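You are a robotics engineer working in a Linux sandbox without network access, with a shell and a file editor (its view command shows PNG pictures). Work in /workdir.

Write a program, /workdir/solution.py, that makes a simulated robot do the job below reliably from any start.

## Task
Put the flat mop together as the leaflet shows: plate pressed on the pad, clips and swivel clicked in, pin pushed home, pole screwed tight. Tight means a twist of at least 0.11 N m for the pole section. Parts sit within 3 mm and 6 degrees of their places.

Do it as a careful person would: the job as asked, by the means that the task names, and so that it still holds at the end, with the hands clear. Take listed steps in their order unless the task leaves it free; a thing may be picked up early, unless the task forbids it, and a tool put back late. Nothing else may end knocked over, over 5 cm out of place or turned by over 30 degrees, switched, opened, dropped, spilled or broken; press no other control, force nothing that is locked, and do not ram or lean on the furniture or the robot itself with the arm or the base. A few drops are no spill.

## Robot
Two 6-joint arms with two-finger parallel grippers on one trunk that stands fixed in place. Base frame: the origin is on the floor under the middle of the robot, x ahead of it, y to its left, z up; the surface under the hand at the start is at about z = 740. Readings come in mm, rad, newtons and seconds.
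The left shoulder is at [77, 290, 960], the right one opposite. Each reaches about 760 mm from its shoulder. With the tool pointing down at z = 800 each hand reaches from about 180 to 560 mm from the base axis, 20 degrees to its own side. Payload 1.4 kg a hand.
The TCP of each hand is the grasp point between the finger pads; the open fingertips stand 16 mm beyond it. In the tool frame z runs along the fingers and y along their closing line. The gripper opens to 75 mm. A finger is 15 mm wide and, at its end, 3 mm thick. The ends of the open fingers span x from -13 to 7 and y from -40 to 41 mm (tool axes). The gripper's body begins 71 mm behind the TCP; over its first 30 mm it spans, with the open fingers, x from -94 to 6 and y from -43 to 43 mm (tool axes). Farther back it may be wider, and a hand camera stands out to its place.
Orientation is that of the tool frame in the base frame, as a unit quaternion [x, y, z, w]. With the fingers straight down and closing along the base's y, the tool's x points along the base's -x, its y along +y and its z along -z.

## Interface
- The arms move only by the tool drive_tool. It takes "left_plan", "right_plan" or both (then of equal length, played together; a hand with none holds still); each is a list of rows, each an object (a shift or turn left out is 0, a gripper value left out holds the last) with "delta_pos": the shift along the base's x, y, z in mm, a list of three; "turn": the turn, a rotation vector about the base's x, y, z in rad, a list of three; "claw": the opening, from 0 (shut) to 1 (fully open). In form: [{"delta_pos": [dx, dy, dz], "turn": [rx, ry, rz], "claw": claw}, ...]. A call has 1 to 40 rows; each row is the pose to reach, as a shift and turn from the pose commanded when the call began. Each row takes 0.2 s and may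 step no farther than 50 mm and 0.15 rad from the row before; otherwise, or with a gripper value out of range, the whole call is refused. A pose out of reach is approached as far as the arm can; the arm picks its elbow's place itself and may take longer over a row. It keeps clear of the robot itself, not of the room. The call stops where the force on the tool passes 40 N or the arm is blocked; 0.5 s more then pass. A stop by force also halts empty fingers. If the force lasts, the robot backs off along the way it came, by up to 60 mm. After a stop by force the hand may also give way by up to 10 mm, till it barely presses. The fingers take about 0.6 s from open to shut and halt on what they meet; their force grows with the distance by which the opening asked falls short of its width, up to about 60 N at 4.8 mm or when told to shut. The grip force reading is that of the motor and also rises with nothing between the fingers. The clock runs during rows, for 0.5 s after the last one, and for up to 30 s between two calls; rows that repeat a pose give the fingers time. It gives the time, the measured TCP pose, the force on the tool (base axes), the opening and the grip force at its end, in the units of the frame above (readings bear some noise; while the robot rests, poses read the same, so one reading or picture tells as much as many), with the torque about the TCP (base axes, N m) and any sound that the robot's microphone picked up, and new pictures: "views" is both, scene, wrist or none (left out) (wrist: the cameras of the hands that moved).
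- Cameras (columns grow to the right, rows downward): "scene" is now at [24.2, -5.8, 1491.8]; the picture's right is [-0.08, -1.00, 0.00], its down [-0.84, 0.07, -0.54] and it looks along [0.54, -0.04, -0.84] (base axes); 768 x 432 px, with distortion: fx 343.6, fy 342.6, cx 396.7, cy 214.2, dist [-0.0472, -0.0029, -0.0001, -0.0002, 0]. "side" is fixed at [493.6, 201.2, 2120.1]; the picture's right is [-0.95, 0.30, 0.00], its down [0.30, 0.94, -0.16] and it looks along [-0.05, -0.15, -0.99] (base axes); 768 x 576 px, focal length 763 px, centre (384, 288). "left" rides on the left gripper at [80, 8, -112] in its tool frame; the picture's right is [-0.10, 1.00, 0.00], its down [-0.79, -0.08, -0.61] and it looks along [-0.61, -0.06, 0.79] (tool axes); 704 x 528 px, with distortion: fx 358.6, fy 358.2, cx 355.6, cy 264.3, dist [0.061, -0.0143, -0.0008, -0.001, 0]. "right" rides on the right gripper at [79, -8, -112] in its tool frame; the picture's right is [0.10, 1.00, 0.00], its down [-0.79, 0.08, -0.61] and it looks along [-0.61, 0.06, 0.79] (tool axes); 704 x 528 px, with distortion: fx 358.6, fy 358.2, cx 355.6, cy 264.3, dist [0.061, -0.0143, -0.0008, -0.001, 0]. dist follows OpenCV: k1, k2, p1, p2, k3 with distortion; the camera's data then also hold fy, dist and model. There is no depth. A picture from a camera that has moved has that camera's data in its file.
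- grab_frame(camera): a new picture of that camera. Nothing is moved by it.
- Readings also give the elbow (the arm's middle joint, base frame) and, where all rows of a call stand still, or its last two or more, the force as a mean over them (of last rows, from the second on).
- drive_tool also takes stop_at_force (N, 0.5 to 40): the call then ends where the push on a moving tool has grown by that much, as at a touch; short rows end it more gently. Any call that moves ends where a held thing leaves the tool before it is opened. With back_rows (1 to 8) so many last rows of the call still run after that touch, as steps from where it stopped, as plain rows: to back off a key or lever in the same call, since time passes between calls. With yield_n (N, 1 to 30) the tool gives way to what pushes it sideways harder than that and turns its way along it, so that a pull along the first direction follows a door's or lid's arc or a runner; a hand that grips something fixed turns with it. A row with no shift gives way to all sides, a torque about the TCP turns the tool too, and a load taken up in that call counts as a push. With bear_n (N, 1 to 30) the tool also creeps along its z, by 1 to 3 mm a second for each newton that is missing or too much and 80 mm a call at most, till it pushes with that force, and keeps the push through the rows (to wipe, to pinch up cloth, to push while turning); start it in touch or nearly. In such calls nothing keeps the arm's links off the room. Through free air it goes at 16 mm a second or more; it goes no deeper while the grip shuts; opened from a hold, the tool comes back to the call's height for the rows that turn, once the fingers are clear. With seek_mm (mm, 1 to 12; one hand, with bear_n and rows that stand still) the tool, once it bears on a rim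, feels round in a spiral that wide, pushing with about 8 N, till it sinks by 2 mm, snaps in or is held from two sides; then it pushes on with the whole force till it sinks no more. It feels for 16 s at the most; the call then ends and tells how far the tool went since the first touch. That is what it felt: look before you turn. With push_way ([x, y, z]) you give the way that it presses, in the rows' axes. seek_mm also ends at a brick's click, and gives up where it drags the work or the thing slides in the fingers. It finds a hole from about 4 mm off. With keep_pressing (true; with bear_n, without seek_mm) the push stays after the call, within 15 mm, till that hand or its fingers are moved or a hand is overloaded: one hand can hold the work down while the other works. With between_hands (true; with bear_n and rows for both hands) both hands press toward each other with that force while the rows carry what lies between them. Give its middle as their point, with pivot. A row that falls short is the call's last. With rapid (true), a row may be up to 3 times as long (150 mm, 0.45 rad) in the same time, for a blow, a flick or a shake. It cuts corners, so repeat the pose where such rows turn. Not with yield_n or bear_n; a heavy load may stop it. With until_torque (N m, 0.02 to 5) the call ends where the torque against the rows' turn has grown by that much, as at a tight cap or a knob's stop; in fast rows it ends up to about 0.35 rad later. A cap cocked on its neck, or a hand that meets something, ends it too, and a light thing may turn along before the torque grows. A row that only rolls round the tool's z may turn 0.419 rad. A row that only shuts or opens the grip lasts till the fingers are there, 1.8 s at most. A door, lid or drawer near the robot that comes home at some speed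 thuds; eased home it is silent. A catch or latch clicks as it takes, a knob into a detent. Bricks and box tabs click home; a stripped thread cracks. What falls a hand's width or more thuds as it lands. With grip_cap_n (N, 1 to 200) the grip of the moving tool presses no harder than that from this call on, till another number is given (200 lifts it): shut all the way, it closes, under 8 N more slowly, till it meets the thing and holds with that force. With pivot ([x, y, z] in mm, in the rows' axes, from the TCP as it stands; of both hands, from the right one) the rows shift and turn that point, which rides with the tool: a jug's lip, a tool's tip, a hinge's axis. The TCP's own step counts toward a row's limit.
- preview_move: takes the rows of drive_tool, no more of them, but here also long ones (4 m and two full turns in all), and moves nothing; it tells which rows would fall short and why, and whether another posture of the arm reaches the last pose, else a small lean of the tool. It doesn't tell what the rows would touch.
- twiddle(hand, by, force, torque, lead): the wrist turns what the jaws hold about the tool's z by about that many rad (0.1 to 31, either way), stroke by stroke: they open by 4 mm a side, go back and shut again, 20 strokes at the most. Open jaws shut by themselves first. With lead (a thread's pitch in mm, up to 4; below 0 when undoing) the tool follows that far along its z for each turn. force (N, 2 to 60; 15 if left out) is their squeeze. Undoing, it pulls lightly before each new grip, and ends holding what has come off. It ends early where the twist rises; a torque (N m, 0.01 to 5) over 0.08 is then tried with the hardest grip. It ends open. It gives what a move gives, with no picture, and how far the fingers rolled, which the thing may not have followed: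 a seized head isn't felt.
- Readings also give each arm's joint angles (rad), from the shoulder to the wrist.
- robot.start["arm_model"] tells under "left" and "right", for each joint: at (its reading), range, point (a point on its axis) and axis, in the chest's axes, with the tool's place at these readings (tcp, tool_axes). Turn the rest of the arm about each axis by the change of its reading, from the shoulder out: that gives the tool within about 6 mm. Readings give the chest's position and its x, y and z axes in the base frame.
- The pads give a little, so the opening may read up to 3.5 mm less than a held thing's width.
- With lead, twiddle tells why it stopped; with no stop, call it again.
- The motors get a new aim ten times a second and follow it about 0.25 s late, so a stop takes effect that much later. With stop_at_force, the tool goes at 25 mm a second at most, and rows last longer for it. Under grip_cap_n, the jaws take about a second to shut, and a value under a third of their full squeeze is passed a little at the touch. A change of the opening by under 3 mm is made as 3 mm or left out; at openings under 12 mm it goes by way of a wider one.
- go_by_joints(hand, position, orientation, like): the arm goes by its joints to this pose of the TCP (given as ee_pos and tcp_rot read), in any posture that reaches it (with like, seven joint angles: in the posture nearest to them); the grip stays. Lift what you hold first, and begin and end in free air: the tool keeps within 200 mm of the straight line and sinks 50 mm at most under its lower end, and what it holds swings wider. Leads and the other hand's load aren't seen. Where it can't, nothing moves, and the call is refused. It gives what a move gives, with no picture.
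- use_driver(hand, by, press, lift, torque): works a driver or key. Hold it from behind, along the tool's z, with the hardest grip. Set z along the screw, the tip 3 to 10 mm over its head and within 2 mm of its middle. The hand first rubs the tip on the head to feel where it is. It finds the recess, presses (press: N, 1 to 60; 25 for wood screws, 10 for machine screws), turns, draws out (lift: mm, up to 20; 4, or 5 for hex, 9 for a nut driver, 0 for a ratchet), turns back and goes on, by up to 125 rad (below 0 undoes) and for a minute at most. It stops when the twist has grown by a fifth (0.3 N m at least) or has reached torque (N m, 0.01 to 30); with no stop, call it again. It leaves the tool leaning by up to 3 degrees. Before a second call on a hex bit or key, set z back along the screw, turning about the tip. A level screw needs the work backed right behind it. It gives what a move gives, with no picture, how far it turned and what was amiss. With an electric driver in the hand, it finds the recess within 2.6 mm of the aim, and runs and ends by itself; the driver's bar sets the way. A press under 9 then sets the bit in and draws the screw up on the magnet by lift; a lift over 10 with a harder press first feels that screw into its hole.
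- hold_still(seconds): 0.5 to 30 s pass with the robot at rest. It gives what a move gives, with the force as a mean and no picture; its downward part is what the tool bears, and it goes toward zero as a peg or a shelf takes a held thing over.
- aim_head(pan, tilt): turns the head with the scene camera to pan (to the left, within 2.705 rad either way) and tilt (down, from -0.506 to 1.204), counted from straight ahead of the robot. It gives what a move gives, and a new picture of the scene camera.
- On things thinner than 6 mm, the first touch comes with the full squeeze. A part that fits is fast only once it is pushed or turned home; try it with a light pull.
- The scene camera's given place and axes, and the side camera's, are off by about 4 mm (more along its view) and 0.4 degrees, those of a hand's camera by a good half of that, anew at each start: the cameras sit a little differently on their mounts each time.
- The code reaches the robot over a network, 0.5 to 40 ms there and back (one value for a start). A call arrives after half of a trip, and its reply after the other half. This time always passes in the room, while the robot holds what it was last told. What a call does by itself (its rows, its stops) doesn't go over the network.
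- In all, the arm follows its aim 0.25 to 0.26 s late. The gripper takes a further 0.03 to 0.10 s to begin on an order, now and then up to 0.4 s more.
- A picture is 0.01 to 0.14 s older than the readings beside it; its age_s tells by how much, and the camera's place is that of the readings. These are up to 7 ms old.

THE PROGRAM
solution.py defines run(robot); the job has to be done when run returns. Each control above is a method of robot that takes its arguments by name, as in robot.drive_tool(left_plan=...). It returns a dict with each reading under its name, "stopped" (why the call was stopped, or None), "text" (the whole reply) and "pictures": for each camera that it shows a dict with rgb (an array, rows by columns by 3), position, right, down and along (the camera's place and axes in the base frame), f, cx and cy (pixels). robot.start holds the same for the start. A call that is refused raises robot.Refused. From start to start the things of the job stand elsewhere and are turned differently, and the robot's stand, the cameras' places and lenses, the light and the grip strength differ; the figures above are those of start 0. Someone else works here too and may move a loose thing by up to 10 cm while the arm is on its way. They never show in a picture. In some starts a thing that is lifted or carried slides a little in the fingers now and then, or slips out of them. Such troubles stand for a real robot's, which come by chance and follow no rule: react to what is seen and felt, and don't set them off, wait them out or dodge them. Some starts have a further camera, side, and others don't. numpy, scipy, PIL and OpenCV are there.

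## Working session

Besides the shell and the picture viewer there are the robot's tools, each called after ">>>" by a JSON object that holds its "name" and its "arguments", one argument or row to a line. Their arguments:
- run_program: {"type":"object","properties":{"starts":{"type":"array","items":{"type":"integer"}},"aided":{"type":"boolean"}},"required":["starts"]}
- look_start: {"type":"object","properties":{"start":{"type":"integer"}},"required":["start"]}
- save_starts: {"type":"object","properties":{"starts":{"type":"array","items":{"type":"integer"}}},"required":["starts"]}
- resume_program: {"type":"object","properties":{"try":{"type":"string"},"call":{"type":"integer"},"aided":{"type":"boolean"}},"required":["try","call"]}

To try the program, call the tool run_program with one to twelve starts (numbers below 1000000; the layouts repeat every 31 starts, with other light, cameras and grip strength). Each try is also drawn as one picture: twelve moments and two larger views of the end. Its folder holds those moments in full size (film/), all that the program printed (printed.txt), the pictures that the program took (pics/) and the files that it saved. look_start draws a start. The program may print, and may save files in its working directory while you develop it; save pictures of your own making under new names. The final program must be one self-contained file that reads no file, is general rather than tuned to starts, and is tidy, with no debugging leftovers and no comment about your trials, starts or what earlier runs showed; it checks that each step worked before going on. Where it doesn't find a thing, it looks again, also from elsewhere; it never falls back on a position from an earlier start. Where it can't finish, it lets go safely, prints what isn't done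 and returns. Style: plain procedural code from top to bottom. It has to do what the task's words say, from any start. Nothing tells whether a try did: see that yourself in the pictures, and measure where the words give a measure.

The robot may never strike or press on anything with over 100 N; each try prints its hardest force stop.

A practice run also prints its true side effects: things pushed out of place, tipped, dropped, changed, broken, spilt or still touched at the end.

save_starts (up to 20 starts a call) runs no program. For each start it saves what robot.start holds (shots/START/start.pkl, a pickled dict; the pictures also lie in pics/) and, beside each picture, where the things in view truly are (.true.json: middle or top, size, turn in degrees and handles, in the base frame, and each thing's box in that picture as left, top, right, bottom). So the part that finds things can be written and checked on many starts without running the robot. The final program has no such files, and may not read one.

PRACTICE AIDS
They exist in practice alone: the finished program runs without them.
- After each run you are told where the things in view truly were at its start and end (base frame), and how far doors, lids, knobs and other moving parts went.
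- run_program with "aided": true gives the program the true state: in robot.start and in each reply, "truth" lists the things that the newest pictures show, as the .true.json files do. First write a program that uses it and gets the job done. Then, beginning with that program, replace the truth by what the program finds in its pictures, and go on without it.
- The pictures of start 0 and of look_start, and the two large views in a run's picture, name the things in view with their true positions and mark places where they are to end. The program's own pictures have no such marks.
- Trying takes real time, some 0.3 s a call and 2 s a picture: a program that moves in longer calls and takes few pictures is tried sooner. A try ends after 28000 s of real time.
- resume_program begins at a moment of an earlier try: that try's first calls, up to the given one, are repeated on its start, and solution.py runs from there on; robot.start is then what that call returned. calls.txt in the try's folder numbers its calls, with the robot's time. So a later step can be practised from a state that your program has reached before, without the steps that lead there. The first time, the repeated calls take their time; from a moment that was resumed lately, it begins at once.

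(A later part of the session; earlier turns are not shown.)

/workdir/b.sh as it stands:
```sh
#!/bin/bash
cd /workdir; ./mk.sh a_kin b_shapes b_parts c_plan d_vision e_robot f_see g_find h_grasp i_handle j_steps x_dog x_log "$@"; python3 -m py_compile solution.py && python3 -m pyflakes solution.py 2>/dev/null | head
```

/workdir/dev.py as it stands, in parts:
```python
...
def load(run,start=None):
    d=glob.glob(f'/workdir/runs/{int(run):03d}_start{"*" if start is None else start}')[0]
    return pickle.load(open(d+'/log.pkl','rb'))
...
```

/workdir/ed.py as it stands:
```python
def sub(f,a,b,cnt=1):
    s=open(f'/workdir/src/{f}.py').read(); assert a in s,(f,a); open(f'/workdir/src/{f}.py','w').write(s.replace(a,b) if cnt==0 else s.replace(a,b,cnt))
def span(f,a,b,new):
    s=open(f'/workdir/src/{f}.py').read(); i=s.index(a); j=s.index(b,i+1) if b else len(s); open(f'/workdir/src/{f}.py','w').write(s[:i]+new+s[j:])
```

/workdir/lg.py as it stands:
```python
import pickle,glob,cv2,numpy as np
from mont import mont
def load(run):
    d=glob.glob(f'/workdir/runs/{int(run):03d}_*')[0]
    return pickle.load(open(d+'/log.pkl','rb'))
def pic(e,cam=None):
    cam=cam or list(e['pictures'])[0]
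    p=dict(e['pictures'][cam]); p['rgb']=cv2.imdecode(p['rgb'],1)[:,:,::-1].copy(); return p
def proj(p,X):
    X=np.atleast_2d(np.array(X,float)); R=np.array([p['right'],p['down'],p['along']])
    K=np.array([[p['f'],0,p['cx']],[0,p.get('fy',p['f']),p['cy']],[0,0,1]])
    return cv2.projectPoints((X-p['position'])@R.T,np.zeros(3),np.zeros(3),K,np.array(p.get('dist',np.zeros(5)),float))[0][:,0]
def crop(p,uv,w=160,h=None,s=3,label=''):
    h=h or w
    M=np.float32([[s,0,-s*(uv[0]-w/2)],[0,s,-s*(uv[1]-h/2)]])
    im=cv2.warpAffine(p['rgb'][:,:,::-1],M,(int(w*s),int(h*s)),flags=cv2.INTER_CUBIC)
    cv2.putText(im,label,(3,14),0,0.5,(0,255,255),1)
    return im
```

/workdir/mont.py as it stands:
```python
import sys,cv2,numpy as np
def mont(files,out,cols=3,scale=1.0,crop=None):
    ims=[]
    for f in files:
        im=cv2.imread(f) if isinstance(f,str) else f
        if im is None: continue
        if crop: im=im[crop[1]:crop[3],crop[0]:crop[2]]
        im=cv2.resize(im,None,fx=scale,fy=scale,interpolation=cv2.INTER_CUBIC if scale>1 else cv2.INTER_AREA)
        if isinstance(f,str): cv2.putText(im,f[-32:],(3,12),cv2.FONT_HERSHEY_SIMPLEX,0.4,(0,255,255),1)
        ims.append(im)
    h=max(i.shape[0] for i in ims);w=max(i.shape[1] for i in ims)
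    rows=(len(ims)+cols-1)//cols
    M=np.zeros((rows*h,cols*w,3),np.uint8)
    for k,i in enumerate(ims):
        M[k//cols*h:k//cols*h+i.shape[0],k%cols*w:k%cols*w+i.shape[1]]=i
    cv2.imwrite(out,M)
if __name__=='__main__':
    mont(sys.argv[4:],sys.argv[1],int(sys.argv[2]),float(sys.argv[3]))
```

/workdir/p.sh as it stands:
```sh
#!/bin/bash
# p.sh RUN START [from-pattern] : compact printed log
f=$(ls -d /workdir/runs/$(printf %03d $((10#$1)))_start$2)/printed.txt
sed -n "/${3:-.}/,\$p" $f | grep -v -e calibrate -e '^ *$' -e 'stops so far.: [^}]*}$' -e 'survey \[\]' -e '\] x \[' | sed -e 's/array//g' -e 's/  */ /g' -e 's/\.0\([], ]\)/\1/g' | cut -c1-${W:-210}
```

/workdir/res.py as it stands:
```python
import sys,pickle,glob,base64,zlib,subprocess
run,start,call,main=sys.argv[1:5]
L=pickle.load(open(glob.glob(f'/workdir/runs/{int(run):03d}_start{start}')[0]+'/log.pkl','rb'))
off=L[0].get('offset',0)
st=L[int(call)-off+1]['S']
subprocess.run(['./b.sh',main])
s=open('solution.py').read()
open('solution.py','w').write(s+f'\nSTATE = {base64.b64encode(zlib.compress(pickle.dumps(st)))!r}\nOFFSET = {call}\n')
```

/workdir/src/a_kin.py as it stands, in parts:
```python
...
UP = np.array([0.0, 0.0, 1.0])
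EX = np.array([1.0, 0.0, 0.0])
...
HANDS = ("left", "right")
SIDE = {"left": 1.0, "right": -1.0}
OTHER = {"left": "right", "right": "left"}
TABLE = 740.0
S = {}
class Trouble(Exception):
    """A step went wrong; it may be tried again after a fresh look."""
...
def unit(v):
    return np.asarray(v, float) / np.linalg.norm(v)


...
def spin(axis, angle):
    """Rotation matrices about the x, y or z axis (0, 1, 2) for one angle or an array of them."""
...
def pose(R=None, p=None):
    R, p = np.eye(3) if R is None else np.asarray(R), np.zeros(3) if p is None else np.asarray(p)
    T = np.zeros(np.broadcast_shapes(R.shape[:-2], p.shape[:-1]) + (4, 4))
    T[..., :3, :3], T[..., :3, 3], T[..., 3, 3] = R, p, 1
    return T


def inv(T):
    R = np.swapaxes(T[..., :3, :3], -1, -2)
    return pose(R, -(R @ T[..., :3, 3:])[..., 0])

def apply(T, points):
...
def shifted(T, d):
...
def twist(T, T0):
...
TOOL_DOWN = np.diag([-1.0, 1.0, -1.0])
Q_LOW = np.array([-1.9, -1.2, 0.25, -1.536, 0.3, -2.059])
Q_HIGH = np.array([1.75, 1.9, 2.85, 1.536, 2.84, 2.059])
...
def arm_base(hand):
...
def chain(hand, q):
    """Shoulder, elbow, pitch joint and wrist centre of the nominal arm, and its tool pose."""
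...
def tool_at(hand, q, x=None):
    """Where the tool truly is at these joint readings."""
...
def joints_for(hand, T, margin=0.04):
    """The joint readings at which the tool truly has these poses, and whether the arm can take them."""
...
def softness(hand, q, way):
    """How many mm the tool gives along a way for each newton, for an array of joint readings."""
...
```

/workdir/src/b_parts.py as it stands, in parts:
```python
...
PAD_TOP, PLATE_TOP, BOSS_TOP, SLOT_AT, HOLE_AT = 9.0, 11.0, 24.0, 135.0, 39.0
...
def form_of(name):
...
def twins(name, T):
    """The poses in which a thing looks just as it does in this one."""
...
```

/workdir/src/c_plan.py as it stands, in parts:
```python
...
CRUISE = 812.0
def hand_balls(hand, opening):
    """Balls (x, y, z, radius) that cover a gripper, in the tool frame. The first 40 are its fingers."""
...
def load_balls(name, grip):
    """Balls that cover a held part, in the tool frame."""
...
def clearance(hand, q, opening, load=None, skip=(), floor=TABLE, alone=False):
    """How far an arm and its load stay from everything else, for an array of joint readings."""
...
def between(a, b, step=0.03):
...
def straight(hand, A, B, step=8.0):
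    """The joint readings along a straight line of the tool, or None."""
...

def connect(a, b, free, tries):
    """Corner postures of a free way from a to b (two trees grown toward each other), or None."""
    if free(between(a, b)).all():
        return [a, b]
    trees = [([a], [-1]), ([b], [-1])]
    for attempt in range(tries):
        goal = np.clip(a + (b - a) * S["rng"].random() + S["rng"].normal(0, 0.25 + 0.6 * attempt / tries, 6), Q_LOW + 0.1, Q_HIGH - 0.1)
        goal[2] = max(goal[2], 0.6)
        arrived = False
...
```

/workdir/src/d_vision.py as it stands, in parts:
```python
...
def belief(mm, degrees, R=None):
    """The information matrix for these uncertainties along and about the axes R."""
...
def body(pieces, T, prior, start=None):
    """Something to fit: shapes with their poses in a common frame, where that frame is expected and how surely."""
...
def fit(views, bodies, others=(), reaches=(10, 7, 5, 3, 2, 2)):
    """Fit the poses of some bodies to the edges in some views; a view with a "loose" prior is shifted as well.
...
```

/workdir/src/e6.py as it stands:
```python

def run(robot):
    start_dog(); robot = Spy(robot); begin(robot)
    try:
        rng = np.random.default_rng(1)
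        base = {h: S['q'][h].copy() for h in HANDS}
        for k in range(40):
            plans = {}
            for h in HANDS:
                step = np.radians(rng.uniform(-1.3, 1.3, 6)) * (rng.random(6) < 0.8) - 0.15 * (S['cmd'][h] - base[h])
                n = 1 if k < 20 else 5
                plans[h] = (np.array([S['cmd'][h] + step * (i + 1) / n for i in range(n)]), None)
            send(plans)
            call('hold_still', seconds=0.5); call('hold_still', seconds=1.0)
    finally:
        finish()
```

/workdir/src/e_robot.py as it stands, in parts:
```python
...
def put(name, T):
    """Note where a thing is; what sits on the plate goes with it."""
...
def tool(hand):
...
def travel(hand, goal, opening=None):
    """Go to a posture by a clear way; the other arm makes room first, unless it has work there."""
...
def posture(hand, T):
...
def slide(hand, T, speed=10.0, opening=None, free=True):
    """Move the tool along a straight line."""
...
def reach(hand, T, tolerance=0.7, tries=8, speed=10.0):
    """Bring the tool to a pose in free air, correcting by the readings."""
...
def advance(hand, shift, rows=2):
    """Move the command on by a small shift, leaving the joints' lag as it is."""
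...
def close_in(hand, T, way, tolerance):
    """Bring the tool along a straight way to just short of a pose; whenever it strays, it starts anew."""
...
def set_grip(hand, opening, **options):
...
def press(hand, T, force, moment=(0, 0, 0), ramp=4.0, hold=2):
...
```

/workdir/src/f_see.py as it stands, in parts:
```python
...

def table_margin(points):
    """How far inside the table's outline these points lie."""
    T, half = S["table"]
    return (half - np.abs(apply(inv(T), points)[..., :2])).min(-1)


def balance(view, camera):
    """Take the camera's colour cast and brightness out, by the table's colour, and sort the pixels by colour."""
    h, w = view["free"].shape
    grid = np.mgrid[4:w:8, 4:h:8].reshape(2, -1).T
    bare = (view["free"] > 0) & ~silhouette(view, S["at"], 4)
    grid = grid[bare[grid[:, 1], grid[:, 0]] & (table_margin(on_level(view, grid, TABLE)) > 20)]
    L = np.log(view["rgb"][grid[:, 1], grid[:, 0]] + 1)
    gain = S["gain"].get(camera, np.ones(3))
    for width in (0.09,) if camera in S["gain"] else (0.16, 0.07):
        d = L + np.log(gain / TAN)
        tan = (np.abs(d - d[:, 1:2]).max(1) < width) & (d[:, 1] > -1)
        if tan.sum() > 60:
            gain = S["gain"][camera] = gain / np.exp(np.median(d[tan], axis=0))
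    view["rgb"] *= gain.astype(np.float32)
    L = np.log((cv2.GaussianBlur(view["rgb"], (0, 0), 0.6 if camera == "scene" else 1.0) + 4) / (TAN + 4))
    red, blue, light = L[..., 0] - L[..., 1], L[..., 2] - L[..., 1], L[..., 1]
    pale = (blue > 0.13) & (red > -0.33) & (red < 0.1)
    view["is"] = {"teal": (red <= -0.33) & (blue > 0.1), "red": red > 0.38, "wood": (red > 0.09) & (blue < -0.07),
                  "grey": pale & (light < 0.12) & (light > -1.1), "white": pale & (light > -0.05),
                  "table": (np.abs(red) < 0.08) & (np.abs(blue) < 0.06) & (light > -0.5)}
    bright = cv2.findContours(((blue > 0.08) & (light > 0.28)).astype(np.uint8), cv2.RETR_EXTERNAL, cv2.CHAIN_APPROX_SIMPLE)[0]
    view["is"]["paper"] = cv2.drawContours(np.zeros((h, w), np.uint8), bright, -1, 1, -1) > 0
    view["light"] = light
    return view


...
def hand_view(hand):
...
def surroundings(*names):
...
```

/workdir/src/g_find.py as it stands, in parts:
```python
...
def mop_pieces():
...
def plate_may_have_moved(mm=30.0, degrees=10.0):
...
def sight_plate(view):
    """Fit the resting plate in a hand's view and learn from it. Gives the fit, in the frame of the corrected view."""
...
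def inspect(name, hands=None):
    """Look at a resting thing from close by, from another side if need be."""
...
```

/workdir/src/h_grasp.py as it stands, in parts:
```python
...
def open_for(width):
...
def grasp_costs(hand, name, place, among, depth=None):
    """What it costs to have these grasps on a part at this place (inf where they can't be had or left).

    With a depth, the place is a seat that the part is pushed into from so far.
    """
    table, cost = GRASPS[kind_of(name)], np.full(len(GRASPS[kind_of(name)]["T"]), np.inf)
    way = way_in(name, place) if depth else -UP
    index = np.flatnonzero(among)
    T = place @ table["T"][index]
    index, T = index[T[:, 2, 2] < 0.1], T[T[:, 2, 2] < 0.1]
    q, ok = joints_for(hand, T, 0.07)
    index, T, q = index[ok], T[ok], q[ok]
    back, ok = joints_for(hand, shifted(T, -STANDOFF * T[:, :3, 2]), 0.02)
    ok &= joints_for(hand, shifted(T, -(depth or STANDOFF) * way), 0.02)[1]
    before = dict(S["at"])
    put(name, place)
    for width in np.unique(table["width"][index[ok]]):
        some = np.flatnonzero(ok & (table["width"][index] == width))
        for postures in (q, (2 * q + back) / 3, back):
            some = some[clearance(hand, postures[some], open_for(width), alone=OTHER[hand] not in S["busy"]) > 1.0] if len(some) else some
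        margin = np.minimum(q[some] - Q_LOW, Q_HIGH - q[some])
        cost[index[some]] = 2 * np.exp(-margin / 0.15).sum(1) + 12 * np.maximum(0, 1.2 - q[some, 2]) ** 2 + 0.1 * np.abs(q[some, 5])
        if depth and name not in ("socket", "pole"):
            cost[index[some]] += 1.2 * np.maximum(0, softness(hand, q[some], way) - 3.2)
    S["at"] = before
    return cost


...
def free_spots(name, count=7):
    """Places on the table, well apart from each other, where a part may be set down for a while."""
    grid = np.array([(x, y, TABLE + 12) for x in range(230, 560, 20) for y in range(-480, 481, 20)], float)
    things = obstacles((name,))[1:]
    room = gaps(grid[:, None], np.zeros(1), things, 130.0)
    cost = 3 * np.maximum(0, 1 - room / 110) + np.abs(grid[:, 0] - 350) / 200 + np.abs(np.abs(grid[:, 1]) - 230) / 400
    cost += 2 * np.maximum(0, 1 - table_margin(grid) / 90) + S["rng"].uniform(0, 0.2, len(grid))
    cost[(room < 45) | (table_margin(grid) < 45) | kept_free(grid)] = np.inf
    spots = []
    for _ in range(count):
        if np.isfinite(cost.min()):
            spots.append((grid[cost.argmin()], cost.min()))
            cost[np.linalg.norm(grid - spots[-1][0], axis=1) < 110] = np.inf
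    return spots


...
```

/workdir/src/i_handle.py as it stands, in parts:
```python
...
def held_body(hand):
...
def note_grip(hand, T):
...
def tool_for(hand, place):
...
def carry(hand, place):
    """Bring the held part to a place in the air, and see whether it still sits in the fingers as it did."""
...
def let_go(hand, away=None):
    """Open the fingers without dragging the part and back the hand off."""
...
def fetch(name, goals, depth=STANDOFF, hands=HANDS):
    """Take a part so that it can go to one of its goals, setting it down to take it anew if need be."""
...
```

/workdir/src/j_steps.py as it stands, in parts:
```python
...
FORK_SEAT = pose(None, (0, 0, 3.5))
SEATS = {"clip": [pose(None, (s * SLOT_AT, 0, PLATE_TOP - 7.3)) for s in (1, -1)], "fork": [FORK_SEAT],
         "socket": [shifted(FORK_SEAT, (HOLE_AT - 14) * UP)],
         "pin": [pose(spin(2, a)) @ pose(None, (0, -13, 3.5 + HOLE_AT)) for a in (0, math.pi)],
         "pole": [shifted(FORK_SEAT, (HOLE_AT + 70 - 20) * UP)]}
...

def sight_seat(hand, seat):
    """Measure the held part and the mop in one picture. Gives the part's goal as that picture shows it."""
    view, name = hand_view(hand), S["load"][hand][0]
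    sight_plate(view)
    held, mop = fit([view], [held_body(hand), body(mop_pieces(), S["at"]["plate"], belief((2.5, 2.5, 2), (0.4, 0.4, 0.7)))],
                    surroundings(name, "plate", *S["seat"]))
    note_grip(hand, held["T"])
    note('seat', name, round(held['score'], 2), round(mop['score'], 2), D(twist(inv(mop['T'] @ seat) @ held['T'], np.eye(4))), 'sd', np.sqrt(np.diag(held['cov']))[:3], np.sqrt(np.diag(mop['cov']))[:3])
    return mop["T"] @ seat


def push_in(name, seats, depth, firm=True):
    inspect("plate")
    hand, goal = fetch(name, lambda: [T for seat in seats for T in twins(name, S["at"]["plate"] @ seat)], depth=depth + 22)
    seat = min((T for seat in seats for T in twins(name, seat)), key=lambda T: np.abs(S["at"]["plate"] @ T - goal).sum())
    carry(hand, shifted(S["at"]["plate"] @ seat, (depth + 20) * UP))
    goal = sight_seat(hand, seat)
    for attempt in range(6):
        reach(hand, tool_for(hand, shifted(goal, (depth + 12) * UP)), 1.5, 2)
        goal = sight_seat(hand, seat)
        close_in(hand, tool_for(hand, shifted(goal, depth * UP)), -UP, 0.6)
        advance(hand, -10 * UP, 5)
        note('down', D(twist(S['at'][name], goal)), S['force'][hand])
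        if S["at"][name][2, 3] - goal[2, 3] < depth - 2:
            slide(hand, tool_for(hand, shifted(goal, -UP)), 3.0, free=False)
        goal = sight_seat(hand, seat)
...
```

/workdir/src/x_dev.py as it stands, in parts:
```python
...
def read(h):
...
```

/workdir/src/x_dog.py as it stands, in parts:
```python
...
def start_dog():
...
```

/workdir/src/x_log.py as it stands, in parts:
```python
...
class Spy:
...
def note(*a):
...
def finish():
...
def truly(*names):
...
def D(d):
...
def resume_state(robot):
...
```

```bash
cd /workdir; cat > ed5.py <<'EOF'
from ed import *
span('j_steps','def sight_seat(','def push_in(','''def sight_seat(hand, seat, learn=False):
    """Measure the held part against the mop, with the other hand's camera too if that is near. Gives the part's goal."""
    views, name = [hand_view(hand)], S["load"][hand][0]
    if learn:
        sight_plate(views[0])
        put(name, tool(hand) @ S["load"][hand][1])
    others, mop = surroundings(name, "plate", *S["seat"]), body(mop_pieces(), S["at"]["plate"], belief((2.5, 2.5, 2), (0.4, 0.4, 0.7)))
    if OTHER[hand] in S["busy"]:
        views.append(dict(hand_view(OTHER[hand]), loose=belief(5, 1.2)))
        fit(views[1:], [dict(mop, prior=belief(0.1, 0.01))], others + [(form_of(name), S["at"][name])], (24, 16, 10, 7, 5))
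    held, mop = fit(views, [held_body(hand), mop], others)
    note_grip(hand, held["T"])
    note('seat', name, round(held['score'], 2), round(mop['score'], 2), D(twist(inv(mop['T'] @ seat) @ held['T'], np.eye(4))), 'sd', np.sqrt(np.diag(held['cov']))[:3], np.sqrt(np.diag(mop['cov']))[:3])
    return mop["T"] @ seat


def hold_down(hand, sweep, point, way):
    """Press the mop to the table with shut fingers, clear of the other hand's postures and with a view of a point."""
    rng, n, plate = S["rng"], 3000, S["at"]["plate"]
    tips = apply(plate, np.column_stack([rng.choice([-1, 1], n) * rng.uniform(50, 108, n), rng.uniform(-30, 30, n), np.full(n, PLATE_TOP)]))
    R = spin(2, rng.uniform(-math.pi, math.pi, n)) @ spin(1, rng.uniform(0, 0.6, n)) @ spin(2, rng.uniform(-math.pi, math.pi, n)) @ TOOL_DOWN
    T = pose(R, tips - R @ (1, 0, 15) + UP * (5.6 * np.abs(R[:, 2, :1]) + 2.8 * np.abs(R[:, 2, 1:2])))
    q, ok = joints_for(hand, T, 0.1)
    above, ok_above = joints_for(hand, shifted(T, 25 * UP), 0.05)
    T, q, above, tips = (a[ok & ok_above] for a in (T, q, above, tips))
    camera = T @ S["mount"][hand]
    seen = (inv(camera) @ np.r_[point, 1])[:, :3]
    across, down = seen[:, 0] / np.maximum(seen[:, 2], 1), seen[:, 1] / np.maximum(seen[:, 2], 1)
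    in_view = (np.abs(across) < 0.7) & (np.abs(down) < 0.55) & ((down < -0.15) | (np.abs(across) > 0.3 + 0.3 * down))
    sight = (point - camera[:, :3, 3]) / np.linalg.norm(seen, axis=1)[:, None]
    cost = (1.2 * np.maximum(0, softness(hand, q, UP) - 2.5) + 3 * ~in_view + 2 * np.maximum(0, 0.15 - sight @ way) + 1.5 * (sight @ way) ** 2
            + (tips - plate[:3, 3]) @ way / 60 + np.linalg.norm(tips - point, axis=1) / 100)
    best, now = np.argsort(cost)[:250], S["q"][OTHER[hand]]
    for other in sweep:
        S["q"][OTHER[hand]] = other
        best = best[clearance(hand, above[best], 0.0) > 14] if len(best) else best
        best = best[clearance(hand, q[best], 0.0, skip=("plate",)) > 14] if len(best) else best
    S["q"][OTHER[hand]] = now
    if not len(best):
        raise Trouble("no room to hold the mop down")
    note('hold', cost[best[0]], in_view[best[0]], apply(inv(plate), tips[best[0]]), np.degrees(q[best[0]]).round())
    S["busy"].update(HANDS)
    set_grip(hand, 0.0)
    travel(hand, above[best[0]])
    slide(hand, shifted(T[best[0]], -3 * UP), 5.0, free=False)
    rest = tool(hand)
    press(hand, rest, -22 * UP)
    return rest


def lift_off(hand, rest):
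    press(hand, rest, 0 * UP, ramp=6)
    slide(hand, shifted(rest, 35 * UP), free=False)


def push_pin():
    inspect("plate")
    hand, goal = fetch("pin", lambda: [T for seat in SEATS["pin"] for T in twins("pin", S["at"]["plate"] @ seat)], 54)
    seat = min((T for seat in SEATS["pin"] for T in twins("pin", seat)), key=lambda T: np.abs(S["at"]["plate"] @ T - goal).sum())
    goal = S["at"]["plate"] @ seat
    way, depth = goal[:3, 1], 32
    carry(hand, shifted(goal, -(depth + 20) * way))
    goal = sight_seat(hand, seat, True)
    rest = hold_down(OTHER[hand], [S["q"][hand], posture(hand, tool_for(hand, goal))], goal[:3, 3] - 8 * way, way)
    note(truly('plate', 'pin', 'socket'))
    for attempt in range(4):
        reach(hand, tool_for(hand, shifted(goal, -(depth + 12) * way)), 1.5, 2)
        goal = sight_seat(hand, seat)
        close_in(hand, tool_for(hand, shifted(goal, -depth * way)), way, 0.7)
        sight_seat(hand, seat)
        advance(hand, 12 * way, 5)
        note('down', D(twist(S['at']['pin'], goal)), S['force'][hand])
        goal = sight_seat(hand, seat)
        if (goal[:3, 3] - S["at"]["pin"][:3, 3]) @ way < depth - 3.5:
            break
    S["sounds"].clear()
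    for force in (2, 3, 4, 6, 8, 12, 16, 20, 25):
        left = (goal[:3, 3] - S["at"]["pin"][:3, 3]) @ way
        press(hand, tool_for(hand, shifted(goal, -way * max(0, left - 8))), force * way)
        note('press', force, D(twist(S['at']['pin'], goal)), S['force'][hand], S['force'][OTHER[hand]])
        goal = sight_seat(hand, seat)
        note(truly('plate', 'pin', 'socket'))
        if S["sounds"]:
            break
    press(hand, tool(hand), 0 * UP, ramp=8)
    let_go(hand)
    lift_off(OTHER[hand], rest)
    S["busy"].clear()
    hand_view(hand)
    note(truly('plate', 'pin', 'socket'))
    S["seat"]["pin"] = seat
    put("plate", S["at"]["plate"])
    plate_may_have_moved(2, 0.5)


''')
sub('j_steps','''    goal = sight_seat(hand, seat)
    for attempt in range(6):''','''    goal = sight_seat(hand, seat, True)
    for attempt in range(6):''')
open('src/e6.py','w').write('''

def run(robot):
    start_dog(); robot = Spy(robot); resume_state(robot)
    try:
        S['seat']['fork'] = FORK_SEAT; S['seat']['socket'] = SEATS['socket'][0]; put('plate', S['at']['plate'])
        push_pin()
        note('STEP pole')
        inspect('plate')
    except Trouble as e:
        note('TROUBLE', e)
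    finally:
        finish()
''')
EOF
python3 ed5.py; python3 res.py 17 7 355 e6; tail -3 runs/017_start7/calls.txt; sed -n 354,357p runs/017_start7/calls.txt
```

```text
356 467.1 s drive_tool
357 471.9 s drive_tool
358 471.9 s grab_frame
354 459.9 s drive_tool
355 459.9 s grab_frame
356 467.1 s drive_tool
357 471.9 s drive_tool
```

>>> {"name": "resume_program", "arguments": {
  "try": "017_start7",
  "call": 355,
  "aided": true
}}

```text
start 7: the program ran to its end; ended at 529 s after 38 calls; force stops 0; side effects: fm pin on the floor; picture: runs/018_start7/film.png
truly, at the start (base frame, mm): mop pad middle [523.0, 58.0, 744.0], turned -83.0 degrees; mop plate middle [334.0, 76.0, 752.0], turned -90.0 degrees; pole socket middle [617.0, -258.0, 782.0], turned 143.0 degrees; hinge pin middle [350.0, -240.0, 748.0], turned 124.0 degrees; end clip middle [348.0, 302.0, 751.0], turned -155.0 degrees; end clip middle [484.0, 413.0, 751.0], turned 116.0 degrees; swivel fork middle [462.0, 308.0, 753.0], turned -179.0 degrees; pole section middle [499.0, -265.0, 885.0], turned -68.0 degrees; mop parts holder middle [484.0, -228.0, 758.0], turned -68.0 degrees
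truly, at the end (base frame, mm): mop pad middle [374.0, 53.0, 744.0], turned -91.0 degrees; mop plate middle [374.0, 54.0, 761.0], turned -91.0 degrees; pole socket middle [374.0, 54.0, 819.0], turned 89.0 degrees; hinge pin middle [400.0, -648.0, 551.0], turned 166.0 degrees; end clip middle [373.0, -81.0, 764.0], turned -91.0 degrees; end clip middle [376.0, 189.0, 765.0], turned 89.0 degrees; swivel fork middle [374.0, 54.0, 778.0], turned -91.0 degrees; pole section middle [499.0, -265.0, 885.0], turned -68.0 degrees
                                                                                                                                                                                                                                                                                                                                                                                                                                                                                                                                                                                                                                                                                                                                                                                                                                                                                                                                                                                                                                                                                                                                                                                                                                                                                                                                                                                                                                                                                                                                                                                                                                                                                                                                                                                                                                                                                                                                              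                                                                                                                                                                                                                                                                                                                                                                                                                                                                                                                                                                                                             
real time 48 cpu 4 calls 39 pictures 11
```

```bash
cd /workdir; ./p.sh 18 7 | head -30; cat > t16.py <<'EOF'
exec(open('dev.py').read())
L=load(18,7)
ims=[]
for i,e in enumerate(L):
    if e['pictures'] and i>3:
        c=list(e['pictures'])[0]; im=pic(e,c)['rgb'][:,:,::-1].copy(); im=cv2.resize(im,(352,264)); cv2.putText(im,f'{i+355} {c}',(3,14),0,0.5,(0,255,255),1); ims.append(im)
ims=ims[:9]; ims+=[ims[0]*0]*(-len(ims)%3)
cv2.imwrite('v/a.png',np.vstack([np.hstack(ims[k:k+3]) for k in range(0,len(ims),3)]))
EOF
rm -f v/a.png; python3 t16.py
```

```text
[361 t=484] spot pin (0.94, 74, 0.71, ([ 3.69, -2.63, -2.46, -0.06, 0.14, 1.28]))
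[361 t=484] plan pin right relay 16 tilts [10.15 10. ] [ 347.1 -425.02 748. ]
[363 t=486] spot pin (0.95, 76, 9, ([-1.01, 0.42, 0.35, 0.13, 0.2 , -0.09]))
[365 t=487] spot pin (0.96, 76, 9, ([ 0.15, -0.15, 0.36, 0.19, 0.1 , -0.21]))
[369 t=491] at grasp [-0.02 -0.42 -0.6 -0.06 -0.13 -0.02]
[370 t=493] gripped pin 15.1 16
[372 t=494] load pin 0.95 54 [ 0.07 0.3 0.13 -0. -0.08 0.56]
[374 t=503] load pin 0.92 52 [-0.28 -0.08 0.46 0.02 -0.01 -0.08]
[378 t=507] set down pin [-1.14 1.77 -2.88 0.17 0.08 -0.07]
[381 t=510] spot pin (0.94, 75, 9, ([-1.16, -1.22, -1.93, -0.01, -0.1 , -0.27]))
[381 t=510] plan pin right final 16 tilts [15.04 15. ] [360.82 59.73 791.5 ]
[383 t=517] spot pin (0.93, 66, 9, ([ 2.84, 3.55, -1.68, -0.58, 0.43, 0.48]))
[385 t=518] spot pin (0.93, 68, 9, ([ 0.01, 1.41, -0.56, 0.35, -0.01, -0.06]))
[389 t=522] at grasp [ 0.46 0.06 -0.79 0.12 0.09 0.13]
[390 t=524] gripped pin 15.1 16
[392 t=525] load pin 0.94 47 [-0.26 0.37 -0.53 0.05 -0.71 -0.07]
[393 t=529] REPLY drive_tool stopped in row 17 (right hand): the held thing left the tool; the commanded pose is now the measured one {'heard': 'thud'}
[393 t=529] TROUBLE stopped in row 17 (right hand): the held thing left the tool; the commanded pose is now the measured one
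real time 48 cpu 4 calls 39 pictures 11
```

View /workdir/v/a.png

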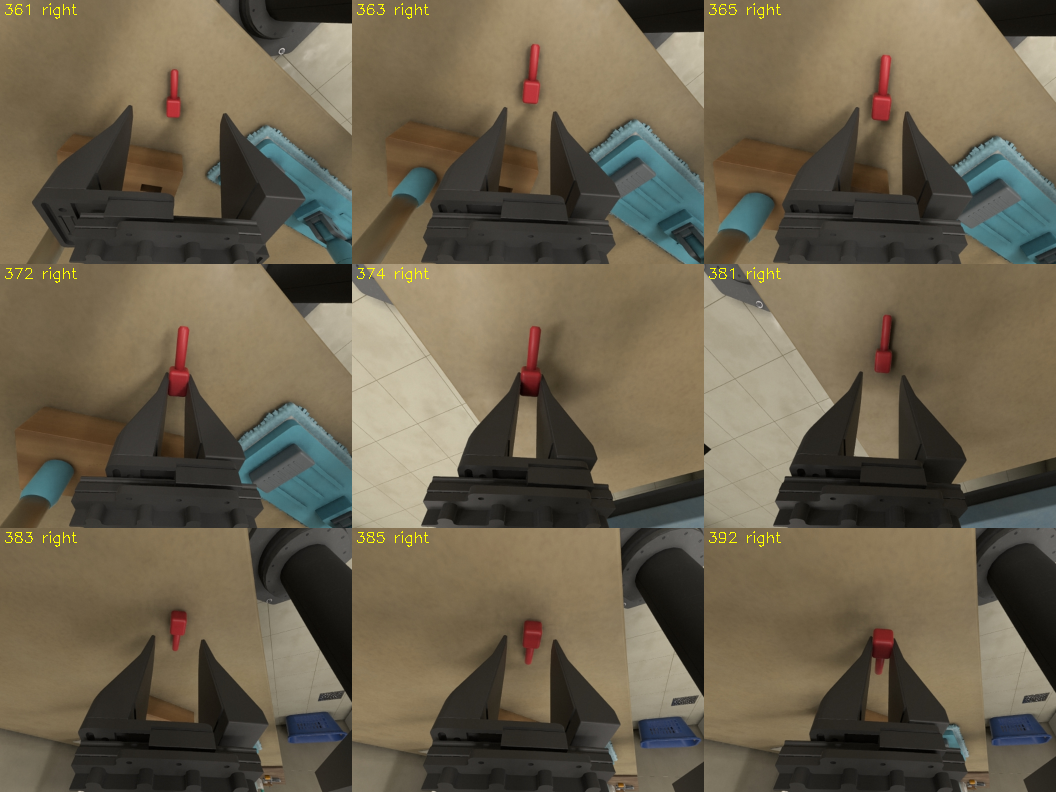

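```bash
cd /workdir; cat > ed6.py <<'EOF'
from ed import *
span('c_plan','def connect(',None,'''def link(hand, a, b):
    """From one posture to another; a hand with a load keeps to a straight line if it can."""
    q = between(a, b)
    if S["load"][hand] and len(q) > 2:
        T = tool_at(hand, q)
        line, ok = joints_for(hand, pose(T[:, :3, :3], np.linspace(T[0, :3, 3], T[-1, :3, 3], len(q))), 0.0)
        if ok[1:-1].all() and np.abs(np.diff(line, axis=0)).max() < 0.12:
            return np.vstack([a, line[1:-1], b])
    return q


def detour(hand, a, b, spread):
    """A random posture round the way from a to b; with a load, one at about the height of its ends."""
    rng, share = S["rng"], S["rng"].random()
    q = np.clip(a + (b - a) * share + rng.normal(0, 0.25 + 0.6 * spread, (40, 6)), Q_LOW + 0.1, Q_HIGH - 0.1)
    q[:, 2] = np.maximum(q[:, 2], 0.6)
    if not S["load"][hand]:
        return q[0]
    A, B = tool_at(hand, np.array([a, b]))[:, :3, 3]
    shifts = np.column_stack([rng.normal(0, 50 + 120 * spread, (40, 2)), rng.uniform(0, 30 + 200 * spread, 40)])
    near, ok = joints_for(hand, pose(tool_at(hand, q)[:, :3, :3], A + (B - A) * share + shifts), 0.08)
    return near[ok.argmax()] if ok.any() else q[0]


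def connect(hand, a, b, free, tries):
    """Corner postures of a free way from a to b (two trees grown toward each other), or None."""
    if free(link(hand, a, b)).all():
        return [a, b]
    trees = [([a], [-1]), ([b], [-1])]
    for attempt in range(tries):
        goal, arrived = detour(hand, a, b, attempt / tries), False
        for nodes, parents in trees[::1 if attempt % 2 else -1]:
            nearest = int(np.linalg.norm(np.array(nodes) - goal, axis=1).argmin())
            way = link(hand, nodes[nearest], goal)
            count = int(np.cumprod(free(way)).sum())
            arrived = count == len(way)
            if count < 2 or (count < 5 and not arrived):
                arrived = False
                break
            goal = way[count - 1 if arrived else count - 3]
            nodes.append(goal)
            parents.append(nearest)
        if arrived:
            halves = []
            for nodes, parents in trees:
                branch = [len(nodes) - 1]
                for _ in nodes:
                    if parents[branch[-1]] >= 0:
                        branch.append(parents[branch[-1]])
                halves.append([nodes[k] for k in branch])
            corners, kept, at = halves[0][::-1] + halves[1][1:], [a], 0
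            for _ in corners:
                if at < len(corners) - 1:
                    at = next(k for k in range(len(corners) - 1, at, -1)
                              if k == at + 1 or free(link(hand, corners[at], corners[k])).all())
                    kept.append(corners[at])
            if all(free(link(hand, p, r)).all() for p, r in zip(kept, kept[1:])):
                return kept
    return None


def table_margin(points):
    """How far inside the table's outline these points lie."""
    T, half = S["table"]
    return (half - np.abs(apply(inv(T), points)[..., :2])).min(-1)


def route(hand, goal, opening):
    """Joint readings along a clear way to a posture: up, across and down again. A load stays low and over the table."""
    start, load = S["q"][hand], S["load"][hand]

    def room(q, floor=TABLE):
        return clearance(hand, q, opening, load, floor=floor)

    def rise(q, height):
        T, least = tool_at(hand, q), min(6.0, room(q)[0]) - 1.5
        local = np.vstack([hand_balls(hand, opening)] + ([load_balls(*load)] if load else []))
        missing = height - (apply(T, local[:, :3])[:, 2] - local[:, 3]).min()
        for way in (UP, -T[:3, 2], unit(UP + 0.5 * EX), unit(UP - 0.5 * T[:3, 2] * (1, 1, 0))):
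            up = straight(hand, T, shifted(T, way * max(missing, 0) / max(way[2], 0.5)))
            if up is not None and room(up).min() > least:
                return up
        return q[None]

    direct = link(hand, start, goal)
    if np.linalg.norm(tool_at(hand, direct)[:, :3, 3] - tool_at(hand, goal)[:3, 3], axis=1).max() < 90:
        gap = room(direct)
        if gap.min() > min(10.0, gap[0] - 1, gap[-1] - 1):
            return direct
    ways = [(CRUISE + 14, 22, 100, 40), (CRUISE + 14, 10, 60, 120), (CRUISE + 70, 10, 40, 120), (TABLE, 10, 0, 150), (TABLE, 6, -500, 250)]
    if load:
        ways = [(height, 15, 100, tries) for tries in (0, 40) for height in (TABLE + 45, CRUISE + 5, CRUISE + 40)] + ways[1:]
    for height, margin, inside, tries in ways:
        up, down, floor = rise(start, height), rise(goal, height)[::-1], max(TABLE, min(height, CRUISE + 14) - 26)
        ends = np.array([up[-1], down[0]])
        spare, tips = room(ends, floor), tool_at(hand, ends)[:, :3, 3]

        def free(q):
            from_ends = np.linalg.norm(q[:, None] - ends, axis=2)
            wrist, T = chain(hand, q)[3] - arm_base(hand), tool_at(hand, q)
            ahead = wrist[:, 0] * np.cos(q[:, 0]) - SIDE[hand] * wrist[:, 1] * np.sin(q[:, 0])
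            ok = (room(q, floor) > np.minimum(margin, (np.minimum(spare, margin) - 1 + 25 * from_ends).min(1))) & (ahead > 70) & (wrist[:, 2] < 420)
            if load and inside > -500:
                ok &= (table_margin(T[:, :3, 3]) > min(inside, table_margin(tips).min() - 10)) & (T[:, 2, 3] < tips[:, 2].max() + 170 - inside)
            return ok

        corners = connect(hand, ends[0], ends[1], free, tries) if spare.min() > -3 or floor == TABLE else None
        if corners:
            note('route', height, margin, inside, len(corners)) if load else None
            return np.vstack([up] + [link(hand, p, r) for p, r in zip(corners, corners[1:])] + [down])
    raise Trouble(f"no clear way for the {hand} arm")
''')
span('f_see','def table_margin(','def balance(','')
sub('h_grasp','2 * np.maximum(0, 1 - table_margin(grid) / 90)','4 * np.maximum(0, 1 - table_margin(grid) / 140)')
sub('h_grasp','''        for postures in (q, (2 * q + back) / 3, back):
            some = some[clearance(hand, postures[some], open_for(width), alone=OTHER[hand] not in S["busy"]) > 1.0] if len(some) else some
''','''        for postures, opening, skip in ((q, open_for(width), ()), (q, width, (name,)), ((2 * q + back) / 3, open_for(width), ()),
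                                        (back, open_for(width), ())):
            if len(some):
                some = some[clearance(hand, postures[some], opening, skip=skip, alone=OTHER[hand] not in S["busy"]) > 1.0]
''')
EOF
python3 ed6.py; ./b.sh e5; cat > t19.py <<'EOF'
exec(open('dev.py').read())
exec(open('src/i_handle.py').read());exec(open('src/j_steps.py').read())
for run,st in ((18,7),(17,7),(17,3)):
    L=load(run,st); n=0
    for i,e in enumerate(L[:-1]):
        for h in HANDS:
            if e['call']=='drive_tool' and len(e['kw'].get(h+'_plan',[]))>12 and e['S']['load'][h] and L[i-1]['call']=='grab_frame' and not (st==3 and 270<i<640):
                S.clear(); S.update(pickle.loads(pickle.dumps(e['S']))); S.setdefault('upset',set())
                g=L[i+1]['S']['cmd'][h]; t=time.time()
                if e['stopped']: g=posture(h,tool_for(h,shifted(S['at']['plate']@SEATS['pin'][1],-52*EX)))
                try: P=route(h,g,S['opening'][h])
                except Trouble as x: print(x); continue
                p=tool_at(h,P)[:,:3,3]; print('  ',st,i,S['load'][h][0],len(P),'zmax',p[:,2].max().round(),'margin',table_margin(p).min().round(),table_margin(p[[0,-1]]).round(),'len',np.linalg.norm(np.diff(p,axis=0),axis=1).sum().round(),np.linalg.norm(p[0]-p[-1]).round(),round(time.time()-t,1))
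EOF
python3 t19.py 2>&1 | paste - - | cut -c1-150
```

```text
route 785.0 15 100 3	   7 18 pin 66 zmax 838.0 margin 85.0 [118.  88.] len 281.0 211.0 0.1
route 817.0 15 100 2	   7 38 plate 40 zmax 849.0 margin 105.0 [105. 278.] len 280.0 185.0 0.0
route 785.0 15 100 2	   7 74 plate 46 zmax 866.0 margin 171.0 [273. 171.] len 355.0 156.0 0.0
route 785.0 15 100 2	   7 105 clip1 33 zmax 808.0 margin 121.0 [226. 121.] len 287.0 249.0 0.0
route 817.0 15 100 2	   7 181 clip2 56 zmax 842.0 margin 93.0 [ 93. 121.] len 486.0 387.0 0.0
route 785.0 15 100 2	   7 245 fork 41 zmax 809.0 margin 210.0 [210. 210.] len 111.0 54.0 0.0
route 817.0 15 100 2	   7 268 fork 46 zmax 859.0 margin 123.0 [219. 123.] len 404.0 315.0 0.0
route 852.0 15 100 3	   7 319 socket 67 zmax 933.0 margin 122.0 [344. 122.] len 609.0 407.0 0.7
route 785.0 15 100 2	   3 30 plate 31 zmax 813.0 margin 82.0 [ 82. 264.] len 213.0 183.0 0.0
route 785.0 15 100 2	   3 70 plate 32 zmax 837.0 margin 212.0 [262. 212.] len 241.0 100.0 0.0
route 785.0 15 100 2	   3 96 clip1 34 zmax 812.0 margin 176.0 [176. 245.] len 333.0 294.0 0.0
route 785.0 15 100 2	   3 199 clip2 39 zmax 811.0 margin 87.0 [132.  87.] len 204.0 150.0 0.0
route 817.0 15 100 2	   3 221 clip2 45 zmax 845.0 margin 88.0 [ 88. 202.] len 400.0 299.0 0.0
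route 785.0 15 100 2	   3 261 fork 31 zmax 806.0 margin 178.0 [289. 178.] len 186.0 128.0 0.0
route 785.0 15 100 2	   3 657 fork 43 zmax 807.0 margin 165.0 [165. 182.] len 72.0 18.0 0.0
route 817.0 15 100 2	   3 680 fork 52 zmax 860.0 margin 184.0 [184. 220.] len 387.0 300.0 0.0
route 785.0 15 100 4	   3 738 socket 76 zmax 923.0 margin 152.0 [247. 224.] len 698.0 482.0 0.2
route 852.0 15 100 2	   3 777 socket 44 zmax 922.0 margin 84.0 [ 84. 220.] len 412.0 283.0 0.0
```

```bash
cd /workdir; python3 res.py 17 7 355 e6
```

```text
(no output)
```

>>> {"name": "resume_program", "arguments": {
  "try": "017_start7",
  "call": 355,
  "aided": true
}}

```text
start 7: the program ran to its end; ended at 575 s after 88 calls; force stops 0; side effects: none; picture: runs/019_start7/film.png
truly, at the start (base frame, mm): mop pad middle [523.0, 58.0, 744.0], turned -83.0 degrees; mop plate middle [334.0, 76.0, 752.0], turned -90.0 degrees; pole socket middle [617.0, -258.0, 782.0], turned 143.0 degrees; hinge pin middle [350.0, -240.0, 748.0], turned 124.0 degrees; end clip middle [348.0, 302.0, 751.0], turned -155.0 degrees; end clip middle [484.0, 413.0, 751.0], turned 116.0 degrees; swivel fork middle [462.0, 308.0, 753.0], turned -179.0 degrees; pole section middle [499.0, -265.0, 885.0], turned -68.0 degrees; mop parts holder middle [484.0, -228.0, 758.0], turned -68.0 degrees
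truly, at the end (base frame, mm): mop pad middle [374.0, 53.0, 744.0], turned -91.0 degrees; mop plate middle [374.0, 54.0, 761.0], turned -91.0 degrees; pole socket middle [374.0, 54.0, 819.0], turned 89.0 degrees; hinge pin middle [383.0, -402.0, 748.0], turned -121.0 degrees; end clip middle [373.0, -81.0, 764.0], turned -91.0 degrees; end clip middle [376.0, 189.0, 765.0], turned 89.0 degrees; swivel fork middle [374.0, 54.0, 778.0], turned -91.0 degrees; pole section middle [499.0, -265.0, 885.0], turned -68.0 degrees; mop parts holder middle [484.0, -228.0, 758.0], turned -68.0 degrees
                                                                                                                                                                                                                                                                                                                                                                                                                                                                                                                                                                                                                                                                                                                                                                                                                                                                                                                                                                                                                                                                                                                                                                                                                                                                                                                                                                                                                                                                                                                                                                                                                                                                                                                                                                                                                                                                       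                                                                                                                                                                                                                                                                                                                                                                                                                                                                                                                                                                                                                                                                                   
real time 104 cpu 7 calls 89 pictures 28
```

```bash
cd /workdir; ./p.sh 19 7 | head -70
```

```text
[361 t=482] spot pin (0.89, 70, 0.69, ([ 3.77, -2.89, -2.32, -0.19, 0.03, 0.64]))
[361 t=482] plan pin right relay 16 tilts [10.14 10. ] [ 387.1 -405.02 748. ]
[363 t=485] spot pin (0.95, 76, 9, ([-1.28, 1.2 , 0.28, 0.21, 0.27, 0.52]))
[365 t=486] spot pin (0.96, 77, 9, ([-0.02, 0.17, 0.07, 0.09, 0.05, -0.19]))
[367 t=488] at grasp [-0.15 0.55 0.11 0.14 0.06 0.3 ]
[368 t=490] gripped pin 15.1 16
[370 t=491] load pin 0.95 55 [ 0.57 0.1 0.37 0.1 0.26 -0.27]
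[370 t=491] route 785 15 100 3
[372 t=498] load pin 0.91 53 [-0.17 -0.01 0.31 0.05 0.05 -0.01]
[376 t=503] set down pin [ 1.25 -1.62 -1.91 -0.09 -0.26 -0.33]
[379 t=506] spot pin (0.94, 75, 9, ([-0.2 , -0.53, -1.99, -0.17, -0.37, -2.53]))
[379 t=506] plan pin right relay 16 tilts [4.97 5. ] [ 384.98 -417.1 748. ]
[381 t=512] spot pin (0.92, 63, 9, ([ 1.79, 2.44, -1.37, -0.19, 0.03, 0.33]))
[383 t=514] spot pin (0.92, 64, 9, ([ 0.06, 0.06, -1.19, -0.13, 0.07, 0.08]))
[384 t=515] at grasp [-0.23 0.31 1.08 0.02 0.22 -0.03]
[385 t=516] gripped pin 15.1 16
[387 t=518] load pin 0.91 39 [-0.44 0.33 -0.25 0.01 -0.36 0.07]
[389 t=522] load pin 0.89 38 [-0.12 -0.13 0.09 0.02 -0.65 0.2 ]
[391 t=524] set down pin [ 0.81 -1.35 -2.62 -0.11 -0.12 -0.2 ]
[394 t=527] spot pin (0.92, 62, 9, ([-1.4 , 0.82, -2.02, 0.03, 0.15, 0.45]))
[394 t=527] plan pin right relay 16 tilts [4.86 5. ] [ 384.98 -437.1 748. ]
[396 t=530] spot pin (0.95, 66, 9, ([ 2.15, -0.07, -1.01, 0.16, 0.13, 0.12]))
[398 t=531] spot pin (0.89, 63, 9, ([ 0.21, -0.06, -0.58, 0.01, -0.03, -0.13]))
[399 t=532] at grasp [ 0.39 -0.32 1.11 -0.15 0. -0.1 ]
[400 t=534] gripped pin 15.1 16
[402 t=535] load pin 0.9 42 [ 0.14 0.14 -0.08 -0.03 -0.74 0.06]
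[404 t=536] load pin 0.87 40 [-0.01 -0.01 0.02 -0.03 0.04 -0.04]
[408 t=540] set down pin [-0.99 -0.17 -2.85 -0.06 -0.07 -0.18]
[411 t=544] spot pin (0.94, 65, 9, ([-1.06, 0.33, -2.24, 0.33, 0.26, -0.11]))
[411 t=544] plan pin right relay 16 tilts [0.42 0. ] [ 384.98 -397.1 748. ]
[413 t=546] spot pin (0.96, 67, 9, ([-0.66, -0.21, -1.4 , 0.17, 0.15, -0.21]))
[415 t=547] spot pin (0.93, 64, 9, ([ 1.45, 0.32, -0.84, 0. , 0.02, -0.02]))
[416 t=548] at grasp [ 0.21 -0.01 0.25 0.02 -0.08 0.08]
[417 t=550] gripped pin 15.1 16
[419 t=551] load pin 0.88 40 [ 0.1 0.24 -0.08 0.04 -0.45 0.09]
[421 t=552] load pin 0.89 39 [-0.01 0.03 0.02 0.08 0.03 -0.01]
[425 t=557] set down pin [ 2.45 -0.06 -1.41 -0.07 -0.45 -0.08]
[428 t=560] spot pin (0.92, 65, 9, ([-2.95, -3.85, -2.29, 0.44, 0.01, -4.83]))
[428 t=560] plan pin right relay 16 tilts [0.44 0. ] [ 384.98 -397.1 748. ]
[430 t=562] spot pin (0.94, 65, 9, ([-0.3 , -1.52, -0.91, 0.06, 0.22, -0.3 ]))
[432 t=564] spot pin (0.89, 61, 9, ([ 0.44, 0.1 , -0.8 , 0.05, 0.05, -0.01]))
[433 t=565] at grasp [ 0.42 0.21 0.96 -0.08 0.08 -0.07]
[434 t=566] gripped pin 15.1 16
[436 t=568] load pin 0.91 40 [ 0.21 0.02 0.09 0.03 -0.42 0.29]
[438 t=569] load pin 0.9 40 [ 0.04 0.02 -0.07 0.04 -0.1 0.05]
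[440 t=572] set down pin [-0.34 0.78 -3.03 -0.13 0.07 0.11]
[443 t=575] spot pin (0.94, 66, 9, ([-1.09, -0.79, -1.78, 0.31, 0.14, -0.19]))
[443 t=575] TROUBLE no good grasp on the pin
real time 104 cpu 7 calls 89 pictures 28
```

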